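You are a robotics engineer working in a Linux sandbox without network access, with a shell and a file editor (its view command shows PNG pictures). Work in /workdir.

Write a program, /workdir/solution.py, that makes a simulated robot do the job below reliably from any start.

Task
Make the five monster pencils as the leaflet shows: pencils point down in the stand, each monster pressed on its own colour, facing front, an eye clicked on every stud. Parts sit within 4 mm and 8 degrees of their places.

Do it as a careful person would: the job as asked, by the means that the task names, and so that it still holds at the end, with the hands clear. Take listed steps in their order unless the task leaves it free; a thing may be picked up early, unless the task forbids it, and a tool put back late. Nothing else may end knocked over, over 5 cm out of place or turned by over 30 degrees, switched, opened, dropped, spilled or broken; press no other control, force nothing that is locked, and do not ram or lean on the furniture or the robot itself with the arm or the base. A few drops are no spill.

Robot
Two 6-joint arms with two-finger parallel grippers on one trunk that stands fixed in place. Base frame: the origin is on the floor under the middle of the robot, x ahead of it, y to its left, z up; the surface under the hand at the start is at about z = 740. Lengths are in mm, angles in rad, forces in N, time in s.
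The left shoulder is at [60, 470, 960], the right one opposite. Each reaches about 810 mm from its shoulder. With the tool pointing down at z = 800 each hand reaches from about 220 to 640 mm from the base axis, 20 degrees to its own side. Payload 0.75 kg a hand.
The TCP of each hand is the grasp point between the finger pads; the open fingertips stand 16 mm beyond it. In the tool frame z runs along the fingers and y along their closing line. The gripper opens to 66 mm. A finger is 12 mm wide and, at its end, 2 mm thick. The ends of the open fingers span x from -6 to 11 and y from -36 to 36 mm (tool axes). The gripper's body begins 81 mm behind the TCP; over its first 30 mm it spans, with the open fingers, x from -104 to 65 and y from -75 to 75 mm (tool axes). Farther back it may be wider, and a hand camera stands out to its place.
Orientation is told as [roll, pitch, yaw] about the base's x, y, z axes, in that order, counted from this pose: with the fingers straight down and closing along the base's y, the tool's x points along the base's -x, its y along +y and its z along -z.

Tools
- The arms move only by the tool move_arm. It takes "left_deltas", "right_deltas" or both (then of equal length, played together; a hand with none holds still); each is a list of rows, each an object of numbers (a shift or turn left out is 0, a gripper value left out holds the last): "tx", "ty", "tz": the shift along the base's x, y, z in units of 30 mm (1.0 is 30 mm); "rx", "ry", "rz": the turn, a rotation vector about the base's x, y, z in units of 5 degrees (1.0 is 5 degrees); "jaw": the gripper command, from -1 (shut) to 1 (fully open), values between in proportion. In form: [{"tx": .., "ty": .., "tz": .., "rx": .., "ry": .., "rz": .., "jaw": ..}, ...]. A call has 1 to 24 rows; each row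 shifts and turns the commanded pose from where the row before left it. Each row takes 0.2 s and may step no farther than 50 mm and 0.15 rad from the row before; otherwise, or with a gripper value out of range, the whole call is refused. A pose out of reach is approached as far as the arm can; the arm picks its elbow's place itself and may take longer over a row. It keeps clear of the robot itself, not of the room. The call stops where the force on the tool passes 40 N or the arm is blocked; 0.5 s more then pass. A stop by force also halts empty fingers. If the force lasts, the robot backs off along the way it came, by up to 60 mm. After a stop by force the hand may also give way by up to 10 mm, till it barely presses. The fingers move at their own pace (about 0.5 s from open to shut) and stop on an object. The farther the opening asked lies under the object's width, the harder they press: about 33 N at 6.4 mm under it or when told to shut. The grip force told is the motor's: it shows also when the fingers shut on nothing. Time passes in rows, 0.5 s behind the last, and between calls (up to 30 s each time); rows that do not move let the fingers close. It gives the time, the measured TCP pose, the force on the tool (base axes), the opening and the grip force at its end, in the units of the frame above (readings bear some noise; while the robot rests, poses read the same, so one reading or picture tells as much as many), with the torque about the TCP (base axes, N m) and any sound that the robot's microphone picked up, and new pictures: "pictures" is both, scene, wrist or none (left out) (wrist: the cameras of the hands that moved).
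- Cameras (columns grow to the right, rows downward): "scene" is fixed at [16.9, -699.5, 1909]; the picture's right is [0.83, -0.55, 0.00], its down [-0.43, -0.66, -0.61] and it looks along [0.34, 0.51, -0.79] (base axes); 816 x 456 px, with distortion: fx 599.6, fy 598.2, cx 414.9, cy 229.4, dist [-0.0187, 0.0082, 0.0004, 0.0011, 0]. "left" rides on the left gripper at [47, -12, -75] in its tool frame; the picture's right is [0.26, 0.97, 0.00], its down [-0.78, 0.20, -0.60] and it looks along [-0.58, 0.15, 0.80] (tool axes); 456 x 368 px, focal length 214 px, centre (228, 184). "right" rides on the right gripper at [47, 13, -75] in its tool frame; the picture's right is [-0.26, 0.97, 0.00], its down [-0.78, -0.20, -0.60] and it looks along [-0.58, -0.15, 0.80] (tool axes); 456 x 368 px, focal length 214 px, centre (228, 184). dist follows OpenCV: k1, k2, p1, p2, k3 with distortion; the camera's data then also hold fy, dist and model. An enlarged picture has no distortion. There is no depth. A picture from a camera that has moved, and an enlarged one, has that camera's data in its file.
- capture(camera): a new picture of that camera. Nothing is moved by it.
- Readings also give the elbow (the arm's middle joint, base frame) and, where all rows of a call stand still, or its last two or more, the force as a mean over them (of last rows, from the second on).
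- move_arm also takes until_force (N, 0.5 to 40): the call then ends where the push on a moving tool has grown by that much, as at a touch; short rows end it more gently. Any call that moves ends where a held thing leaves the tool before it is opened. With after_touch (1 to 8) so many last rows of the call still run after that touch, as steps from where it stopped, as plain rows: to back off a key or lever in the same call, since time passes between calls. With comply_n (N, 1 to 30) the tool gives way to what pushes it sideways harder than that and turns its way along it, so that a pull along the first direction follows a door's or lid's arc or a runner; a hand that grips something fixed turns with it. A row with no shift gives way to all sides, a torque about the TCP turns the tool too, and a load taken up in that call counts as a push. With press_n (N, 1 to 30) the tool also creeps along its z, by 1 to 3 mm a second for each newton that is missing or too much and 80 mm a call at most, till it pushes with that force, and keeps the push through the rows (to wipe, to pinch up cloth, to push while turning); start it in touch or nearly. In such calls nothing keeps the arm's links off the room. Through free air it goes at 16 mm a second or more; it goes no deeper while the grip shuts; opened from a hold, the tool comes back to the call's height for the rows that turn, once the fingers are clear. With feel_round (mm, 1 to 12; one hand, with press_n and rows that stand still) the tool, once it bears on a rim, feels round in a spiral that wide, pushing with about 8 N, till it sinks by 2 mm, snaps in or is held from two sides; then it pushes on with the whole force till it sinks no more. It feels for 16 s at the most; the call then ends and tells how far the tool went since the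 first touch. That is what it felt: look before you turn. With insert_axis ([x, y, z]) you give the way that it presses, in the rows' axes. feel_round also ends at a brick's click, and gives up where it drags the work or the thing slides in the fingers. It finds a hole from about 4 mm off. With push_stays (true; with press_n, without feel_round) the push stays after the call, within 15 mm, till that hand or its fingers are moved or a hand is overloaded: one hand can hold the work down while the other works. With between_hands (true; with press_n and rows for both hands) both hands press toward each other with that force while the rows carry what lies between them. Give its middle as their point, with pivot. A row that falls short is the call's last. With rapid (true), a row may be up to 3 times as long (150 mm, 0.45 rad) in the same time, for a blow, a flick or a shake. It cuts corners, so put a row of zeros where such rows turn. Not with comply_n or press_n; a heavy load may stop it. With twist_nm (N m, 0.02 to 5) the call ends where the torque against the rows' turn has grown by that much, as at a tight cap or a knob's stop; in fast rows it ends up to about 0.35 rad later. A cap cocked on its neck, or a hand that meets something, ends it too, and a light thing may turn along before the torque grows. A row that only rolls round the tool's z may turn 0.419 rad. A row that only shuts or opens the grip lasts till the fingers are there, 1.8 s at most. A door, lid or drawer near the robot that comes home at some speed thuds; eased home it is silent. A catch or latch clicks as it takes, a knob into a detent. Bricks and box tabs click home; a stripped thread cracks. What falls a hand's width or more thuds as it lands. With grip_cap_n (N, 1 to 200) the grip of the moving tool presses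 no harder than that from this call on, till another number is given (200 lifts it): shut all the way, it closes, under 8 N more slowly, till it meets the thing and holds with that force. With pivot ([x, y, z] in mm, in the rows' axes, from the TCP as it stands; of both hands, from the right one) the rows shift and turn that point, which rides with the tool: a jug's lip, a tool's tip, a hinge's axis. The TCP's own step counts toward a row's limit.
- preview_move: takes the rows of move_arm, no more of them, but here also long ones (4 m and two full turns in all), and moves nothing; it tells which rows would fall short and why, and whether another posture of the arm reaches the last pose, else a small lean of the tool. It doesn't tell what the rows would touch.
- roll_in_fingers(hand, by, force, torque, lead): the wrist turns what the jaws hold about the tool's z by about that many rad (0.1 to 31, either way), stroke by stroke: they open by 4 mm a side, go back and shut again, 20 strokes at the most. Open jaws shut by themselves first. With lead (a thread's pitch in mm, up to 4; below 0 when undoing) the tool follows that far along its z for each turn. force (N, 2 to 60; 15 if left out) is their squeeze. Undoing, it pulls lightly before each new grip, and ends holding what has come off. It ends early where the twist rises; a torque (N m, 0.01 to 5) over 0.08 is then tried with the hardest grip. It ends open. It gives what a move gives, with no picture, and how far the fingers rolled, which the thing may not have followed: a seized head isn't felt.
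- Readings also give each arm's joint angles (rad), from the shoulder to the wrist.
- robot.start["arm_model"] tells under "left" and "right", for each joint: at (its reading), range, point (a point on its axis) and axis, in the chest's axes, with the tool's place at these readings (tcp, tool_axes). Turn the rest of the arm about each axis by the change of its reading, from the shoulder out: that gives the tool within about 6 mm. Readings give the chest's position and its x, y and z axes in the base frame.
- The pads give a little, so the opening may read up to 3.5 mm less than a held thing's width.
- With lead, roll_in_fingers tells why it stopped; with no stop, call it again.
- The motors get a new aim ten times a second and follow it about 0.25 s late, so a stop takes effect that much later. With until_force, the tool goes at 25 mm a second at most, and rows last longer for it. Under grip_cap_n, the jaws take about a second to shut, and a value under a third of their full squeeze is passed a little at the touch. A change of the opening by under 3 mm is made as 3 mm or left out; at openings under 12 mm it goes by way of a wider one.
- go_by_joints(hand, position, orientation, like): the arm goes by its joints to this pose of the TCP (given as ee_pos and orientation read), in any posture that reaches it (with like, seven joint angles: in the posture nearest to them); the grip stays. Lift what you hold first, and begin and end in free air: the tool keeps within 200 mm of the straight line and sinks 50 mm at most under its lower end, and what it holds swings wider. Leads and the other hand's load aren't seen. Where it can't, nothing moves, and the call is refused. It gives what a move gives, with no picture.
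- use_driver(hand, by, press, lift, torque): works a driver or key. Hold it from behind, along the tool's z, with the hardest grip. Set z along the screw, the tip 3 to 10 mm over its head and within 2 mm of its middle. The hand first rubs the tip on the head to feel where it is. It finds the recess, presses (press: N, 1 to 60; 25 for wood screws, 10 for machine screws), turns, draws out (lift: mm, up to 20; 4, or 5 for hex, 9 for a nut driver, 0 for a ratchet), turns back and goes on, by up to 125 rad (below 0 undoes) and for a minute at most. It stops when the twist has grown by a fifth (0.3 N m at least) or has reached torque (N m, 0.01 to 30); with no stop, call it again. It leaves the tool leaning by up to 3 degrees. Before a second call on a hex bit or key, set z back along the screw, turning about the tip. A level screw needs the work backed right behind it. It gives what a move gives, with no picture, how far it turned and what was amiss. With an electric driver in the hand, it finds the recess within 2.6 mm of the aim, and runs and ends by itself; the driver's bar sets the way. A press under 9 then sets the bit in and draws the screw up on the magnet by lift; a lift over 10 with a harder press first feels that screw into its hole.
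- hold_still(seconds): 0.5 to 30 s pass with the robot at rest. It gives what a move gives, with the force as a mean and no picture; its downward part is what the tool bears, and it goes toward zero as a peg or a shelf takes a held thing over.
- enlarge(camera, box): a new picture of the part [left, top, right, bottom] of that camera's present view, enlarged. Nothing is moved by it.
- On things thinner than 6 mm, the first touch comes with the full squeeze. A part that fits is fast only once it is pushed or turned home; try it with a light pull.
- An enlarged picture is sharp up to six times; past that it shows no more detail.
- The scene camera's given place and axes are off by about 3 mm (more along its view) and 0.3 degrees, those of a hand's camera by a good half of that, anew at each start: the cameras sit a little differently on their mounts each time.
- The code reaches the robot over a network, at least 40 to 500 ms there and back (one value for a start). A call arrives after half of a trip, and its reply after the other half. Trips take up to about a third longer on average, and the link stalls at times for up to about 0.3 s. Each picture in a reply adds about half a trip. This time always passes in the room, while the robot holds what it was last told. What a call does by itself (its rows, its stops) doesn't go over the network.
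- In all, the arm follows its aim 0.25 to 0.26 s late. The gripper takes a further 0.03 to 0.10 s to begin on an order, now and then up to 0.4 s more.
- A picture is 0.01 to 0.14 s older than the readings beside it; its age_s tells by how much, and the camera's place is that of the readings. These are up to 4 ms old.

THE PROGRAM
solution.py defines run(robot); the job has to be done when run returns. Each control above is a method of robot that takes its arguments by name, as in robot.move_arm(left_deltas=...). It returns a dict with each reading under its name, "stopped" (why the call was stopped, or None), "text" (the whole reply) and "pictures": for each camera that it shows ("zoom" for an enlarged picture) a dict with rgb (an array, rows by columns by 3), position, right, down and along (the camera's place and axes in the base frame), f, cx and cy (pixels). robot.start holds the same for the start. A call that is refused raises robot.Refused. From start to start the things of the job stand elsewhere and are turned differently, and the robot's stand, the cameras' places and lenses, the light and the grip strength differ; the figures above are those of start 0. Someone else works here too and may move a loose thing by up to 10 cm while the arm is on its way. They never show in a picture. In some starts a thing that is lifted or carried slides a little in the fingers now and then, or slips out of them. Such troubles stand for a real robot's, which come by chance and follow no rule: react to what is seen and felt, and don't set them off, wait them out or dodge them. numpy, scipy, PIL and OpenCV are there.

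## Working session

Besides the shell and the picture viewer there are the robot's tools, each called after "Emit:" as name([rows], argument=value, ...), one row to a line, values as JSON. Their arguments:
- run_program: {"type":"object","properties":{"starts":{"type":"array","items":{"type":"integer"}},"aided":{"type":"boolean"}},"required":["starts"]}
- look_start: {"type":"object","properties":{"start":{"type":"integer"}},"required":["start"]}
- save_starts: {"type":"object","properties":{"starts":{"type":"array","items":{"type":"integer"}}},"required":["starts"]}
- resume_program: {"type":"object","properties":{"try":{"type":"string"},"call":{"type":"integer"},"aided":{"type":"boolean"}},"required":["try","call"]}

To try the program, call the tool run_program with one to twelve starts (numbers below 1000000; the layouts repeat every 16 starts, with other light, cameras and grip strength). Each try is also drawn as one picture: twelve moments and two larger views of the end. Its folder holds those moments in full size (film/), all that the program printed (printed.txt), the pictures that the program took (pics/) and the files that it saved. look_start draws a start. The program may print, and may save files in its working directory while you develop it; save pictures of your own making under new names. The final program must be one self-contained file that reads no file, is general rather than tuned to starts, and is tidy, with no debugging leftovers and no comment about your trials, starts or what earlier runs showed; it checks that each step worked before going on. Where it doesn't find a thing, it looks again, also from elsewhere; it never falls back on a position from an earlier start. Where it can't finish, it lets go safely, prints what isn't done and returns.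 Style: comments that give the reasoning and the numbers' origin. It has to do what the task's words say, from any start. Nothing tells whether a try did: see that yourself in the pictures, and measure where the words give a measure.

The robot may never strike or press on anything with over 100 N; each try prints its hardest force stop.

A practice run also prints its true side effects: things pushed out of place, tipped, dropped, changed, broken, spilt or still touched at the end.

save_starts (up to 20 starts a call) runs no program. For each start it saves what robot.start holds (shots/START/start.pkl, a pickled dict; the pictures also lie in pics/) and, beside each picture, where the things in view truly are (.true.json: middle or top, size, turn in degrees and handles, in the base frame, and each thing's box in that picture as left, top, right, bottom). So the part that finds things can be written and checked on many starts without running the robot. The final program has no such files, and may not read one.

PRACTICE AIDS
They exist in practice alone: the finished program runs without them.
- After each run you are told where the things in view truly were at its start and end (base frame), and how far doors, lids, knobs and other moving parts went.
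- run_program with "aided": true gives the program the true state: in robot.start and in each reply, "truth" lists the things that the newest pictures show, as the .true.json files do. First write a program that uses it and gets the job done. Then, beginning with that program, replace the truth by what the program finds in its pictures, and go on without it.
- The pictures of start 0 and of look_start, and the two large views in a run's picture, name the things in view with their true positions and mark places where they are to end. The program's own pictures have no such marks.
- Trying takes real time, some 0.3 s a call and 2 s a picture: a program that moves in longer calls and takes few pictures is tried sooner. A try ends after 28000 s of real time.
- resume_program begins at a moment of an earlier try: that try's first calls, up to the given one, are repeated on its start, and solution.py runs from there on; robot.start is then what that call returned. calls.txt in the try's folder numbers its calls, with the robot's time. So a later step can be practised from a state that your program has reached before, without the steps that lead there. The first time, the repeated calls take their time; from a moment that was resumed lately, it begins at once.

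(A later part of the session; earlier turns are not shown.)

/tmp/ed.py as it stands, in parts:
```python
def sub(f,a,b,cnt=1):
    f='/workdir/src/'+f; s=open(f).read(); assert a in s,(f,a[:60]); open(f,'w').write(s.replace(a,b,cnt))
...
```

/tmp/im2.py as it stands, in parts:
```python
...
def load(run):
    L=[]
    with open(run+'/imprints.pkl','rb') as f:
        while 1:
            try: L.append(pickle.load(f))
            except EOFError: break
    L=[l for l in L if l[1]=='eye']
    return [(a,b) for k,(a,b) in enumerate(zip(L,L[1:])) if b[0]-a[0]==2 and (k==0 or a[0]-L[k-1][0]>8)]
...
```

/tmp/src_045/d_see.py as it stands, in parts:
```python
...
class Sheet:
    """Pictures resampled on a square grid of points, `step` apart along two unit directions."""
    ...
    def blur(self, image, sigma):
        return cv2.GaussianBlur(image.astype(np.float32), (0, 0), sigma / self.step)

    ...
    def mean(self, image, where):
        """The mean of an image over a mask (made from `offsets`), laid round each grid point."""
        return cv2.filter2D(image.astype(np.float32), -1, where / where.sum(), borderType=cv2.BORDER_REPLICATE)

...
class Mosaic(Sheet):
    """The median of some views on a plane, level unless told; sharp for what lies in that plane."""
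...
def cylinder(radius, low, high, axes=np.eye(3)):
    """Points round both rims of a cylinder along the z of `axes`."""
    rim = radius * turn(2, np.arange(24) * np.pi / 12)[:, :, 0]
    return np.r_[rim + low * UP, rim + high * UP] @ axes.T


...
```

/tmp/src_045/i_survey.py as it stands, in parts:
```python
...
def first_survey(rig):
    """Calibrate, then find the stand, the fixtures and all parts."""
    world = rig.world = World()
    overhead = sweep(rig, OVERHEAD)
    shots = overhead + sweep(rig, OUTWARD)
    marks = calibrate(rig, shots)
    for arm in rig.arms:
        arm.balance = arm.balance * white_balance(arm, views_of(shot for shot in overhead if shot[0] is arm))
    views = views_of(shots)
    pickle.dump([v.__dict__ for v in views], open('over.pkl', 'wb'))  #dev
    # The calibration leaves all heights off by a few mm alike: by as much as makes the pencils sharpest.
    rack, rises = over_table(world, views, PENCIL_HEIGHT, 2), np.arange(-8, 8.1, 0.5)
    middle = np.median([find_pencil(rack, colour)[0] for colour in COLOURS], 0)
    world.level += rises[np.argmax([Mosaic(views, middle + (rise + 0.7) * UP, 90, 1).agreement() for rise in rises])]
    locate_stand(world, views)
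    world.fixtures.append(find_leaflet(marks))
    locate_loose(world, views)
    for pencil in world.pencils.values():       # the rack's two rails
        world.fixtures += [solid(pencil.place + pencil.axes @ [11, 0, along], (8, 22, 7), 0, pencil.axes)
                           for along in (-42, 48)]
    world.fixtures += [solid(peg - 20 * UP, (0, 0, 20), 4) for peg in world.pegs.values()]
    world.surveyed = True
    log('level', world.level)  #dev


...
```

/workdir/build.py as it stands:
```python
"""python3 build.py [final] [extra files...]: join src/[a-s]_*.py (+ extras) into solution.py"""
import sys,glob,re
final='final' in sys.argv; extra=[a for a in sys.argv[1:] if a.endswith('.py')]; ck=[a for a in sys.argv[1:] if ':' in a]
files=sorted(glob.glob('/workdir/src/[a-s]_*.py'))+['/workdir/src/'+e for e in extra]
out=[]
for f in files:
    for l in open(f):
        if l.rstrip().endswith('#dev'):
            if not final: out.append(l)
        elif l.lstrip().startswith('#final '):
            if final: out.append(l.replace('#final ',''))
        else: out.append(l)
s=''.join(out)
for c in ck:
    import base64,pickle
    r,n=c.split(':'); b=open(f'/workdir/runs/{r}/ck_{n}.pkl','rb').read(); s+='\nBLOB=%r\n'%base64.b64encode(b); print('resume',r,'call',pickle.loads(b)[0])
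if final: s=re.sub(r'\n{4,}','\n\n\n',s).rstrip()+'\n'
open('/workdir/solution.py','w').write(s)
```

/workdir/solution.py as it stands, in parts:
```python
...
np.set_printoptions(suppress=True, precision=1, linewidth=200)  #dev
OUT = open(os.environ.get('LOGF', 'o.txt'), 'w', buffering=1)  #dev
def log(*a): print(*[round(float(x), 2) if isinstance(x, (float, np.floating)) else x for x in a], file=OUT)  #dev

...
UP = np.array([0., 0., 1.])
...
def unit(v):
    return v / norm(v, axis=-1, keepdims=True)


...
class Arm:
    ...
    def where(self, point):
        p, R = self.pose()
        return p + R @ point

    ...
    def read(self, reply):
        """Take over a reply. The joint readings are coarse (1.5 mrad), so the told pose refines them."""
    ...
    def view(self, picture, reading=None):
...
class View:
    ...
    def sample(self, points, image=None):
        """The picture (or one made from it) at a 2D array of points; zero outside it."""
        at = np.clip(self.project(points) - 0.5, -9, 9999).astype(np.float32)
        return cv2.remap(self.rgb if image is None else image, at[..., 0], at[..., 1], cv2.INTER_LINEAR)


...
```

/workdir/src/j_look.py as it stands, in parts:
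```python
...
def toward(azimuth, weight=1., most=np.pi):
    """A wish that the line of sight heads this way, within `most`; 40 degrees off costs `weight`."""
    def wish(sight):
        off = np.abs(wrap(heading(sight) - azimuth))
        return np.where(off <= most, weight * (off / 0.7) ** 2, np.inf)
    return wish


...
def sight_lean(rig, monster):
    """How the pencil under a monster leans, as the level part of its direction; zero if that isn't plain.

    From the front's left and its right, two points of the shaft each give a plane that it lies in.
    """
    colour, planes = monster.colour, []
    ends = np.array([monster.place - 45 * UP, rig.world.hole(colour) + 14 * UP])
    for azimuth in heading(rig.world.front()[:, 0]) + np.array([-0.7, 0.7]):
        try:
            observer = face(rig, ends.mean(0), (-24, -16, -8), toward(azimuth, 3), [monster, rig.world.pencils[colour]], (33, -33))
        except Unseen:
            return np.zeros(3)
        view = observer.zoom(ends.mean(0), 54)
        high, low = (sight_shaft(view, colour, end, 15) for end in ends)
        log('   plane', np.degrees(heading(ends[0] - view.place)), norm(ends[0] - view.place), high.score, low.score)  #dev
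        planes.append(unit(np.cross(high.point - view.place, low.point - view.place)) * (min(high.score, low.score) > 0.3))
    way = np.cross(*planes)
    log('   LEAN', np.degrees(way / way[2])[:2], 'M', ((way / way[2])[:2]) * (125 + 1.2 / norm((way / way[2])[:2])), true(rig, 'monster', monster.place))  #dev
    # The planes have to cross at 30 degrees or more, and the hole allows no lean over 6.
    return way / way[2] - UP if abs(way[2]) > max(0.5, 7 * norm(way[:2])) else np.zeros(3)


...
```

```bash
cd /workdir && grep -n "class Mosaic" -A62 src/d_see.py; sed -n 1,107p src/c_cal.py | grep -nE "def |least_squares|zeros|lstsq|solve"; ls /tmp/*.py | tr '\n' ' '
```

```text
70:class Mosaic(Sheet):
71-    """The median of some views on a plane, level unless told; sharp for what lies in that plane."""
72-
73-    def __init__(self, views, centre, half, step, directions=np.eye(3)[:2]):
74-        super().__init__(centre, directions, half, step)
75-        self.layers, self.usable = [], []
76-        for view in views:      # a view flatter than 25 degrees is mostly hidden by other things
77-            steep = np.abs(unit(self.grid - view.place) @ np.cross(*directions)) > 0.42
78-            self.usable.append(steep & (view.sample(self.grid, view.open) > 0))
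79-            self.layers.append(np.where(self.usable[-1][..., None], view.sample(self.grid), np.uint8(255)))
80-        count, ranked = np.sum(self.usable, 0), np.sort(self.layers, axis=0)
81-        self.show(np.mean([np.take_along_axis(ranked, k[None, ..., None], 0)[0]
82-                           for k in (np.maximum(count - 1, 0) // 2, count // 2)], 0))
83-        self.seen = count >= min(2, len(views) // 3 + 1)
84-
85-    def agreement(self):
86-        """How well the views' fine detail coincides."""
87-        detail = []
88-        for layer, usable in zip(self.layers, self.usable):
89-            shade = np.log(layer + np.float32(20))
90-            inner = cv2.erode(usable.astype(np.uint8), np.ones((int(20 / self.step),) * 2))
91-            detail.append((shade - self.blur(shade, 4)) * inner[..., None])
92-        return (np.sum(detail, 0) ** 2).sum() - np.square(detail).sum()
93-
94-
95-def cylinder(radius, low, high, axes=np.eye(3)):
96-    """Points round both rims of a cylinder along the z of `axes`."""
97-    rim = radius * turn(2, np.arange(24) * np.pi / 12)[:, :, 0]
98-    return np.r_[rim + low * UP, rim + high * UP] @ axes.T
99-
100-
101-class Patch(Sheet):
102-    """One view round a point, upright and square to the line of sight."""
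103-
104-    def __init__(self, view, centre, half, step=0.2):
105-        self.sight = unit(centre - view.place)
106-        right = unit(np.cross(self.sight, UP))
107-        super().__init__(centre, [right, np.cross(right, self.sight)], half, step)
108-        self.view, self.open = view, view.sample(self.grid, view.open) > 0
109-        self.show(view.sample(self.grid))
110-
111-    def outline(self, size, *bodies):
112-        """A mask, `size` to each side, of how convex bodies (as points round the origin) show here."""
113-        mask = np.zeros(self.offsets(size).shape[:2], np.uint8)
114-        for body in bodies:
115-            nearer = 1 / (1 + body @ self.sight / norm(self.centre - self.view.place))
116-            corners = (nearer[:, None] * body @ self.directions.T / self.step + len(mask) // 2) * 16
117-            cv2.fillConvexPoly(mask, cv2.convexHull(corners.round().astype(np.int32)), 1, shift=4)
118-        return mask
119-
120-    def disc(self, radius):
121-        return (norm(self.offsets(13 if radius > 5 else 5), axis=2) < radius).astype(np.uint8)
122-
123-    def contrast(self, feature, mask, rim):
124-        """Round each point: the feature just within the mask's edge, less that just outside it."""
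125-        depth = [cv2.distanceTransform(m, cv2.DIST_L2, 5) * self.step for m in (mask, 1 - mask)]
126-        inside, outside = (self.mean(feature, (d > 0) & (d < rim)) for d in depth)
127-        return inside - outside
128-
129-    def seen_from(self, score, offset):
130-        """A score for a thing at this offset from a point, as a score for that point."""
131-        nearer = 1 / (1 + offset @ self.sight / norm(self.centre - self.view.place))
132-        shift = nearer * self.directions @ offset / self.step
9:def landmarks(view):
16:        return np.zeros((0, 3)), np.zeros((0, 128), np.float32)
21:def shared_marks(views):
54:def crossing(places, rays, weights=1., group=None):
58:    index = np.zeros(len(rays), int) if group is None else group
60:    points = np.linalg.solve(sums[..., :3] + 1e-12 * np.eye(3), sums[..., 3:])[..., 0]
64:def calibrate(rig, shots):
68:    def seat(arm, x):
72:    def cameras(x):
81:    def misses(x, weights):
89:    x, weights = np.zeros(24), np.ones(len(mark))
97:        x -= np.linalg.solve(J.T @ J + np.eye(24), J.T @ (miss * root).ravel() + x)
/tmp/ba2.py /tmp/bl.py /tmp/blk.py /tmp/c.py /tmp/d1.py /tmp/d2.py /tmp/d3.py /tmp/d4.py /tmp/d5.py /tmp/d6.py /tmp/d7.py /tmp/d8.py /tmp/d9.py /tmp/drift.py /tmp/e.py /tmp/e1.py /tmp/e2.py /tmp/e3.py /tmp/e4.py /tmp/e5.py /tmp/e6.py /tmp/e7.py /tmp/e8.py /tmp/ed.py /tmp/end.py /tmp/ey.py /tmp/ey2.py /tmp/final_045.py /tmp/grip_log.py /tmp/im.py /tmp/im2.py /tmp/im3.py /tmp/im4.py /tmp/last.py /tmp/lean.py /tmp/lf.py /tmp/lint.py /tmp/mem.py /tmp/mkeyed.py /tmp/p.py /tmp/p2.py /tmp/p3.py /tmp/pk.py /tmp/s1.py /tmp/s2.py /tmp/s3.py /tmp/s4.py /tmp/s5.py /tmp/sol_033.py /tmp/st.py /tmp/t.py /tmp/t1.py /tmp/t2.py /tmp/t3.py /tmp/tab.py /tmp/tab2.py /tmp/v1.py /tmp/v10.py /tmp/v11.py /tmp/v12.py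 /tmp/v13.py /tmp/v14.py /tmp/v15.py /tmp/v16.py /tmp/v17.py /tmp/v18.py /tmp/v19.py /tmp/v2.py /tmp/v20.py /tmp/v3.py /tmp/v4.py /tmp/v5.py /tmp/v6.py /tmp/v7.py /tmp/v8.py /tmp/v9.py 
```

```bash
cd /workdir && cat /tmp/mem.py; sed -n 1,53p src/c_cal.py; sed -n 1,68p src/d_see.py; sed -n 440,470p src/b_arm.py
```

```text
import resource,time
rss=lambda: resource.getrusage(resource.RUSAGE_SELF).ru_maxrss//1024
exec(open('/workdir/dev/off.py').read().replace('def views_of(r)','def views_of_(r)')); log=lambda *a:None
print('import',rss())
rig,shots,marks,T,d=surveyed('022_start20'); print(len(shots),'loaded',rss(),cur())
for a in rig.arms: a.offset=np.zeros(6); a.mount=a.told_mount
parts=[[s for s in shots if s[0] is a] for a in rig.arms]
seq=[parts[0][:7]+parts[1][:7],parts[0][7:]+parts[1][7:]]
sweep=lambda rig,poses: seq.pop(0)
for name in 'calibrate locate_stand locate_loose find_leaflet'.split():
    def wrap_(f,name):
        def g(*a):
            t=time.process_time(); r=f(*a); print(name,'peak',rss(),'now',cur(),'cpu',round(time.process_time()-t,1)); return r
        return g
    globals()[name]=wrap_(globals()[name],name)
t=time.process_time(); first_survey(rig); print('total',rss(),cur(),time.process_time()-t)
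w=rig.world; t=time.process_time()
vantage(rig.arms[0],w.eyes[0].place[None],(-75,-67,-59),from_above,w.solids(),w.solids()); print('vantage',rss(),cur(),time.process_time()-t)
t=time.process_time(); taking(rig,w.eyes[0]); print('taking',rss(),cur(),time.process_time()-t)
# ---------------------------------------------------------------- calibration

# The hands lie some degrees from where they are read, because each joint's zero is off. The
# offsets, and each camera's seat on its hand, follow from marks that many pictures share.
# One sigma for each: six joints (the wrist's are the worst), the seat's shift and its turn.
DOUBTS = np.r_[np.radians([1, 1, 1, 2.5, 2.5, 2.5]), [2.5] * 3, np.radians([0.2] * 3)]


def landmarks(view):
    """SIFT marks of a picture, as rays in the camera's axes; the dark fingers are left out."""
    grey = cv2.resize(cv2.cvtColor(view.rgb, cv2.COLOR_RGB2GRAY), None, fx=2, fy=2, interpolation=cv2.INTER_CUBIC)
    smooth = cv2.medianBlur(grey, 9)
    bright = (cv2.erode(smooth, np.ones((7, 7))) > 0.35 * np.percentile(smooth, 75)).astype(np.uint8)
    marks, words = cv2.SIFT_create(1500, contrastThreshold=0.02).detectAndCompute(grey, bright)
    if len(marks) < 2:
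        return np.zeros((0, 3)), np.zeros((0, 128), np.float32)
    pixels = (np.array([m.pt for m in marks]) + 0.25) / 2
    return view.rays(pixels) @ view.axes, np.sqrt(words / (words.sum(1, keepdims=True) + 1e-6))


def shared_marks(views):
    """For each sighting of a mark that three pictures or more show: its picture, mark and ray."""
    rays, words = zip(*map(landmarks, views))
    first = np.cumsum([0] + [len(r) for r in rays])
    links = []
    for i, j in itertools.combinations(range(len(views)), 2):
        if min(len(rays[i]), len(rays[j])) < 12:
            continue
        likeness = words[i] @ words[j].T
        best, second = -np.partition(-likeness, 1, axis=1)[:, :2].T
        a = np.flatnonzero(1 - best < 0.62 * (1 - second))      # Lowe's ratio of 0.79, squared
        b = likeness[a].argmax(1)
        plane = unit(np.cross(views[j].place - views[i].place, rays[i][a] @ views[i].axes.T))
        near = np.abs((plane * (rays[j][b] @ views[j].axes.T)).sum(1)) < 0.17
        a, b = a[near], b[near]
        if len(a) < 12:
            continue
        flat = [r[:, :2] / r[:, 2:] for r in (rays[i][a], rays[j][b])]
        fits = cv2.findEssentialMat(*flat, np.eye(3), cv2.RANSAC, 0.999, 0.8 / views[i].f)[1]
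        if fits is not None and fits.sum() >= 12:
            links.append(np.c_[first[i] + a, first[j] + b][fits[:, 0] > 0])
    if not links:
        raise Trouble('the pictures share no marks')
    links = np.concatenate(links)
    graph = coo_matrix((np.ones(len(links)), links.T), (first[-1],) * 2)
    mark = connected_components(graph, directed=False)[1]
    picture = np.repeat(np.arange(len(views)), np.diff(first))
    sightings = np.bincount(mark)
    pictures = np.bincount(np.unique(np.c_[mark, picture], axis=0)[:, 0])
    keep = ((pictures >= 3) & (sightings <= 1.3 * pictures))[mark]
    return picture[keep], np.unique(mark[keep], return_inverse=True)[1], np.concatenate(rays)[keep]


# ---------------------------------------------------------------- what pictures show

# The leaflet's order, from the robot's left, with each colour's hue, the hue's spread (degrees)
# and its least saturation. Orange needs much, as wood has its hue; blue some, as the wall has.
COLOURS = {'green': (95, 40, 0.3), 'purple': (280, 30, 0.25), 'orange': (24, 9, 0.6),
           'blue': (220, 18, 0.38), 'red': (358, 13, 0.4)}


class Sheet:
    """Pictures resampled on a square grid of points, `step` apart along two unit directions."""

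    def __init__(self, centre, directions, half, step):
        self.centre, self.directions, self.step = centre, np.array(directions), step
        self.at = self.offsets(*np.broadcast_to(half, 2))
        self.grid = centre + self.at @ self.directions

    def offsets(self, across, along=None):
        ticks = [np.arange(-n, n + 1) * self.step for n in (int(across / self.step), int((along or across) / self.step))]
        return np.stack(np.meshgrid(*ticks), -1)

    def show(self, rgb):
        self.rgb = rgb.astype(np.float32)
        self.hue, self.saturation, self.value = np.moveaxis(cv2.cvtColor(self.rgb, cv2.COLOR_RGB2HSV), -1, 0)
        self.grey = self.rgb.mean(2)

    def blur(self, image, sigma):
        return cv2.GaussianBlur(image.astype(np.float32), (0, 0), sigma / self.step)

    def hued(self, colour, wider=1.):
        hue, spread, _ = COLOURS[colour]
        return ramp(np.abs((self.hue - hue + 180) % 360 - 180), 1.5 * wider * spread, wider * spread) * (self.value > 12)

    def tint(self, colour, wider=1.):
        least = COLOURS[colour][2]
        return self.hued(colour, wider) * ramp(self.saturation, least - 0.08, least + 0.08)

    def mean(self, image, where):
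        """The mean of an image over a mask (made from `offsets`), laid round each grid point."""
        return cv2.filter2D(image.astype(np.float32), -1, where / where.sum(), borderType=cv2.BORDER_REPLICATE)

    def ring(self, image, inner, outer, squash=1.):
        r = norm(self.offsets(outer) / [1, squash], axis=2)
        return self.mean(image, (r >= inner) & (r <= outer))

    def all_round(self, radius, squash=1.):
        """The darkest of eight spots on a circle round each point."""
        at = self.offsets(1.5 * radius) / [1, squash]
        return np.min([self.mean(self.grey, norm(at - radius * way, axis=2) < 0.33 * radius)
                       for way in turn(2, np.arange(8) * np.pi / 4)[:, :2, 0]], 0)

    def dark_spot(self, radius, around, squash=1.):
        """How much darker a disc round each point is than all on a circle `around` it, as a share."""
        return 1 - (self.ring(self.grey, 0, radius, squash) + 3) / (self.all_round(around, squash) + 3)

    def rim(self, shade, mask, sigma, faint):
        """Round each point: the share of a mask's outline across which the shade falls outward.

        A fall of `faint` for each mm counts half, and no stronger one counts more than whole.
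        """
        slope, inward = (np.array(np.gradient(self.blur(image, sigma), self.step)) for image in (shade, mask))
        slope, inward = slope / (norm(slope, axis=0) + faint), inward / norm(inward, axis=0).sum()
        return sum(cv2.filter2D(a, -1, b) for a, b in zip(slope, inward))

    def best(self, score):
        """The grid point with the highest score, and that score."""
        i = np.unravel_index(np.argmax(score), score.shape)
        return self.grid[i], score[i]

class View:
    """A picture with the calibrated place and axes (right, down, along) of its camera.

    `open` marks what the hand's own fingers leave free.
    """

    def __init__(self, picture, place, axes, balance):
        self.rgb = np.minimum(picture['rgb'] * balance, 255).astype(np.uint8)
        self.place, self.axes, self.open = place, axes, np.ones(self.rgb.shape[:2], np.uint8)
        self.f, self.middle = picture['f'], np.array([picture['cx'], picture['cy']])

    def project(self, points):
        seen = (points - self.place) @ self.axes
        return self.f * seen[..., :2] / np.maximum(seen[..., 2:], 1e-3) + self.middle

    def rays(self, pixels):
        flat = (np.asarray(pixels) - self.middle) / self.f
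        return unit(np.concatenate([flat, np.ones_like(flat[..., :1])], -1) @ self.axes.T)

    def sample(self, points, image=None):
        """The picture (or one made from it) at a 2D array of points; zero outside it."""
        at = np.clip(self.project(points) - 0.5, -9, 9999).astype(np.float32)
        return cv2.remap(self.rgb if image is None else image, at[..., 0], at[..., 1], cv2.INTER_LINEAR)


class Rig:
    """The robot's two arms and the world that they work in."""

    def __init__(self, robot, world):
        self.robot, self.world, self.calls, self.heard = robot, world, 0, ''
        self.grips = []         # those used in the present attempt, each with its arm
```

```bash
cd /workdir && grep -n "^def distance" -A14 src/a_geo.py; grep -n "^def find_eyes" -A20 src/e_find.py; sed -n 54,104p src/c_cal.py
```

```text
103:def distance(points, solids):
104-    """How far each point is from the nearest of the solids; below zero inside one."""
105-    best = np.full(points.shape[:-1], np.inf)
106-    for s in solids:
107-        beyond = np.abs((points - s[:3]) @ s[7:].reshape(3, 3)) - s[3:6]
108-        d = np.sqrt((np.maximum(beyond, 0) ** 2).sum(-1)) + np.minimum(beyond.max(-1), 0) - s[6]
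109-        best = np.minimum(best, d)
110-    return best
111-
112-
80:def find_eyes(mosaic, allowed, count):
81-    """So many pupils, the plainest first, with their plainness: black dots on a light, unpainted ground.
82-
83-    A white ball counts as a faint pupil, for an eye that has tipped hides its own.
84-    """
85-    ground = (ramp(mosaic.ring(mosaic.saturation, 6, 16), 0.25, 0.15) * (mosaic.ring(mosaic.seen, 0, 8) > 0.99)
86-              * ramp(mosaic.all_round(7) / np.median(mosaic.grey), 0.5, 0.7))
87-    round_edge = mosaic.rim(np.log(mosaic.grey + 20), norm(mosaic.offsets(14), axis=2) < EYE_RADIUS, 1, 0.01)
88-    white = (ramp(mosaic.ring(mosaic.saturation, 0, 8), 0.15, 0.08)
89-             * ramp(mosaic.ring(mosaic.grey, 0, 8) / np.median(mosaic.grey), 0.8, 1))
90-    ball = ramp(round_edge * white, 0.4, 0.8) * (mosaic.ring(mosaic.seen, 0, 12) > 0.99)
91-    score, found = np.maximum(mosaic.dark_spot(2.2, 7) * ground, 0.26 * ball) * allowed, []
92-    for _ in range(count):
93-        found.append(mosaic.best(score))
94-        score[norm(mosaic.grid - found[-1][0], axis=2) < 16] = 0
95-    return found
96-
97-
98-def find_leaflet(marks):
99-    """The leaflet as a solid: the plane that holds most marks over the table, with a wide rim."""
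100-    marks = marks[(marks[:, 2] > MAT + 40) & (norm(marks[:, :2], axis=1) < 1000)]
def crossing(places, rays, weights=1., group=None):
    """The point nearest to all rays; with `group`, one point for each group of them."""
    across = (np.eye(3) - rays[:, :, None] * rays[:, None]) * np.reshape(weights, (-1, 1, 1))
    terms = np.concatenate([across, across @ places[:, :, None]], 2).reshape(len(rays), 12)
    index = np.zeros(len(rays), int) if group is None else group
    sums = np.stack([np.bincount(index, column) for column in terms.T], 1).reshape(-1, 3, 4)
    points = np.linalg.solve(sums[..., :3] + 1e-12 * np.eye(3), sums[..., 3:])[..., 0]
    return points[0] if group is None else points


def calibrate(rig, shots):
    """Fit joint offsets and camera seats to (arm, reading, picture) shots. Gives the marks that fit well."""
    picture, mark, seen = shared_marks([arm.view(shot, reading) for arm, reading, shot in shots])

    def seat(arm, x):
        x = x.reshape(2, 12)[rig.arms.index(arm)] * DOUBTS
        return x[:6], (arm.told_mount[0] + x[6:9], rotation(x[9:]) @ arm.told_mount[1])

    def cameras(x):
        places, axes = [], []
        for arm, reading, _ in shots:
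            offset, mount = seat(arm, x)
            _, _, p, R = arm.chain(reading + offset)
            places.append(p + R @ mount[0])
            axes.append(R @ mount[1])
        return np.array(places), np.array(axes)

    def misses(x, weights):
        """How far, in pixels, each ray passes its mark; how far away that is; and the marks."""
        places, axes = (a[picture] for a in cameras(x))
        rays = (axes @ seen[..., None])[..., 0]
        marks = crossing(places, rays, weights, mark)
        to_mark = marks[mark] - places
        return 214 * (unit(to_mark) - rays), norm(to_mark, axis=1), marks

    x, weights = np.zeros(24), np.ones(len(mark))
    for scale in np.r_[np.geomspace(12, 0.5, 12), [0.5] * 6]:     # wrong matches fade out gradually
        miss, far, marks = misses(x, weights)
        trust = 1 / (1 + (norm(miss, axis=1) / scale) ** 2) ** 2 + 1e-6
        weights = trust * (400 / np.maximum(far, 100)) ** 2
        miss = misses(x, weights)[0]
        root = np.sqrt(trust)[:, None] / (2 * scale)
        J = np.stack([((misses(x + step, weights)[0] - miss) * root).ravel() for step in 1e-3 * np.eye(24)], 1) / 1e-3
        x -= np.linalg.solve(J.T @ J + np.eye(24), J.T @ (miss * root).ravel() + x)
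    doubt = np.sqrt(np.diag(np.linalg.inv(J.T @ J + np.eye(24)))).reshape(2, 12) * DOUBTS
    log('calibrated', len(mark), (trust > .25).mean(), np.median(norm(miss, axis=1)), np.bincount(picture, trust > .25).astype(int))  #dev
    for arm, d in zip(rig.arms, doubt): o, m = seat(arm, x); log(' ', arm.name, np.degrees(o) * 10, m[0], np.degrees(turn_between(arm.told_mount[1], m[1])) * 10, 'doubt', np.degrees(d[:6]) * 10, d[6:9])  #dev
    if (trust > 0.25).sum() < 500 or doubt[:, :6].max() > np.radians(0.4):
        raise Trouble('the pictures do not settle where the hands are')
    for arm in rig.arms:
        arm.offset, arm.mount = seat(arm, x)
```

```bash
cd /workdir && grep -n "\.layers\|\.usable\|agreement" src/[a-l]*.py && python3 - <<'EOF'
exec(open('/workdir/dev/ed.py').read())
s=open('/workdir/src/d_see.py').read()
a=s.index('class Mosaic(Sheet):'); b=s.index('def cylinder(')
s=s[:a]+'''class Mosaic(Sheet):
    """The median of some views on a plane, level unless told; sharp for what lies in that plane."""

    def __init__(self, views, centre, half, step, directions=np.eye(3)[:2]):
        super().__init__(centre, directions, half, step)
        medians, counts = [], []
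        for strip in np.array_split(self.grid, 12):     # all at once would take much memory
            layers, usable = zip(*(self.layer(view, strip) for view in views))
            counts.append(np.sum(usable, 0))
            middles = np.array([np.maximum(counts[-1] - 1, 0), counts[-1]])[..., None] // 2
            medians.append(np.take_along_axis(np.sort(layers, axis=0), middles, 0).mean(0))
        self.show(np.concatenate(medians))
        self.seen = np.concatenate(counts) >= min(2, len(views) // 3 + 1)


'''+s[b:]
s=s.replace('''    def show(self, rgb):
''','''    def layer(self, view, points):
        """A view at points of the grid, and where it is of use: flatter than 25 degrees it is mostly hidden."""
        steep = np.abs(unit(points - view.place) @ np.cross(*self.directions)) > 0.42
        usable = steep & (view.sample(points, view.open) > 0)
        return np.where(usable[..., None], view.sample(points), np.uint8(255)), usable

    def agreement(self, views):
        """How well the views' fine detail coincides here."""
        detail = []
        for layer, usable in (self.layer(view, self.grid) for view in views):
            shade = np.log(layer + np.float32(20))
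            inner = cv2.erode(usable.astype(np.uint8), np.ones((int(20 / self.step),) * 2))
            detail.append((shade - self.blur(shade, 4)) * inner[..., None])
        return (np.sum(detail, 0) ** 2).sum() - np.square(detail).sum()

    def show(self, rgb):
''')
open('/workdir/src/d_see.py','w').write(s)
sub('i_survey.py','''    world.level += rises[np.argmax([Mosaic(views, middle + (rise + 0.7) * UP, 90, 1).agreement() for rise in rises])]
''','''    sharpness = [Sheet(middle + (rise + 0.7) * UP, np.eye(3)[:2], 90, 1).agreement(views) for rise in rises]
    world.level += rises[np.argmax(sharpness)]
''')
EOF
python3 build.py && cat > /tmp/cmp.py <<'EOF'
import pickle,numpy as np
N={};O={}
exec(open('/workdir/solution.py').read().replace("open(os.environ.get('LOGF'","open(os.environ.get('LOGF'"),N); exec(open('/tmp/final_045.py').read(),O)
def mk(G,d):
    v=G['View'].__new__(G['View']); v.__dict__.update(d); return v
D=pickle.load(open('/workdir/runs/046_start240/over.pkl','rb'))
vn=[mk(N,d) for d in D]; vo=[mk(O,d) for d in D]
c=np.array([500.,300,767])
for args in ((c,90,1),(c,22,.5),(c,(120,200),8),(c,(115,45),1,(np.array([1.,0,0]),np.array([0,.8,.6])))):
  for k in (1,7,99):
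    a=N['Mosaic'](vn[:k],*args); b=O['Mosaic'](vo[:k],*args); print(np.abs(a.rgb-b.rgb).max(),(a.seen!=b.seen).sum(),end=' | ')
print(N['Sheet'](c,np.eye(3)[:2],90,1).agreement(vn),O['Mosaic'](vo,c,90,1).agreement())
EOF
cd /tmp && (python3 /tmp/cmp.py &  python3 /tmp/mem.py; wait); grep -n "Mosaic(" /workdir/src/[a-l]*.py | cut -c1-170
```

```text
src/d_see.py:75:        self.layers, self.usable = [], []
src/d_see.py:78:            self.usable.append(steep & (view.sample(self.grid, view.open) > 0))
src/d_see.py:79:            self.layers.append(np.where(self.usable[-1][..., None], view.sample(self.grid), np.uint8(255)))
src/d_see.py:80:        count = np.sum(self.usable, 0)
src/d_see.py:82:        self.show(np.array([np.take_along_axis(np.sort([layer[row] for layer in self.layers], 0), middle, 0).mean(0)
src/d_see.py:86:    def agreement(self):
src/d_see.py:89:        for layer, usable in zip(self.layers, self.usable):
src/i_survey.py:111:    world.level += rises[np.argmax([Mosaic(views, middle + (rise + 0.7) * UP, 90, 1).agreement() for rise in rises])]
0.0 0 | 0.0 0 | 0.0 0 | 0.0 0 | 0.0 0 | 0.0 0 | 0.0 0 | 0.0 0 | 0.0 0 | 0.0 0 | 0.0 0 | 0.0 0 | 52164.61 52164.61
import 92
28 loaded 103 ['105996', '58380']
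calibrate peak 297 now ['164268', '106900'] cpu 36.7
locate_stand peak 297 now ['183872', '124980'] cpu 8.2
find_leaflet peak 297 now ['184016', '124980'] cpu 0.0
locate_loose peak 297 now ['195152', '135988'] cpu 18.6
total 297 ['195152', '135988'] 75.563824406
vantage 297 ['195468', '136156'] 0.8698609129999966
taking 297 ['195468', '136156'] 0.14544600600000024
/workdir/src/d_see.py:85:class Mosaic(Sheet):
/workdir/src/i_survey.py:39:    mat = Mosaic(views, np.array([440., 100 - 200 * arm.side, MAT]), (120, 200), 8)
/workdir/src/i_survey.py:46:    return Mosaic(views, TABLE[0] + (world.level + height) * UP, TABLE[1], step)
/workdir/src/j_look.py:50:    sheet = Mosaic([view], pencil.place, (115, 45), 1, (pencil.axes[:, 2], across))
/workdir/src/j_look.py:221:        top = Mosaic([view], hole, 22, 0.5)
```

```bash
cd /workdir && python3 build.py final && python3 /tmp/lint.py; cp solution.py /tmp/final_047.py; rm -rf /tmp/src_047; cp -r src /tmp/src_047; wc solution.py; grep -nE "pickle|open\(|log\(|#dev|#final|truth" solution.py | grep -v "np.log" ; ls runs | cut -d_ -f1 | uniq -c | sort -rn | head -4; r=$(ls runs | cut -d_ -f1 | uniq -c | sort -rn | head -1 | awk '{print $2}'); ls -l --time-style=+%T runs/${r}_*/solution.py | awk '{print $6}' | tr '\n' ' '; ls -ld --time-style=+%T runs/${r}_* | awk '{print $6}' | tr '\n' ' '; diff /tmp/final_045.py solution.py | grep -c '^[<>]'; python3 -c "
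G={}; exec(open('solution.py').read(),G); print('ok')"
```

```text
unused top run
long 1808 131
  2392  15982 118939 solution.py
      8 022
      6 046
      6 045
      6 026
17:47:19 17:46:59 17:46:59 17:47:22 17:47:24 17:46:59 17:47:21 17:46:59 17:51:02 17:50:11 17:50:26 17:51:02 17:51:02 17:50:45 17:51:00 17:50:50 156
ok
```

```bash
cd /workdir && sed -n 1808p solution.py && python3 - <<'EOF'
exec(open('/workdir/dev/ed.py').read())
sub('j_look.py','''    colour, planes = monster.colour, []
    ends =''','''    colour, own, planes = monster.colour, [monster, rig.world.pencils[monster.colour]], []
    ends =''')
sub('j_look.py','toward(azimuth, 3), [monster, rig.world.pencils[colour]], (33, -33))','toward(azimuth, 3), own, (33, -33))')
EOF
python3 build.py final && python3 /tmp/lint.py; cp solution.py /tmp/final_047.py; rm -rf /tmp/src_047; cp -r src /tmp/src_047; sed -n 1798,1820p solution.py; pkill -f fake2.py; free -m | head -2
```

```text
            observer = face(rig, ends.mean(0), (-24, -16, -8), toward(azimuth, 3), [monster, rig.world.pencils[colour]], (33, -33))
unused top run

def sight_lean(rig, monster):
    """How the pencil under a monster leans, as the level part of its direction; zero if that isn't plain.

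    From the front's left and its right, two points of the shaft each give a plane that it lies in.
    """
    colour, own, planes = monster.colour, [monster, rig.world.pencils[monster.colour]], []
    ends = np.array([monster.place - 45 * UP, rig.world.hole(colour) + 14 * UP])
    for azimuth in heading(rig.world.front()[:, 0]) + np.array([-0.7, 0.7]):
        try:
            observer = face(rig, ends.mean(0), (-24, -16, -8), toward(azimuth, 3), own, (33, -33))
        except Unseen:
            return np.zeros(3)
        view = observer.zoom(ends.mean(0), 54)
        high, low = (sight_shaft(view, colour, end, 15) for end in ends)
        planes.append(unit(np.cross(high.point - view.place, low.point - view.place)) * (min(high.score, low.score) > 0.3))
    way = np.cross(*planes)
    # The planes have to cross at 30 degrees or more, and the hole allows no lean over 6.
    return way / way[2] - UP if abs(way[2]) > max(0.5, 7 * norm(way[:2])) else np.zeros(3)


class Imprint(Patch):
    """The fine grain of a part between the fingers, in the tool's axes: it shows whether the part slides."""
               total        used        free      shared  buff/cache   available
Mem:            3984         400        3285          13         561        3584
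```

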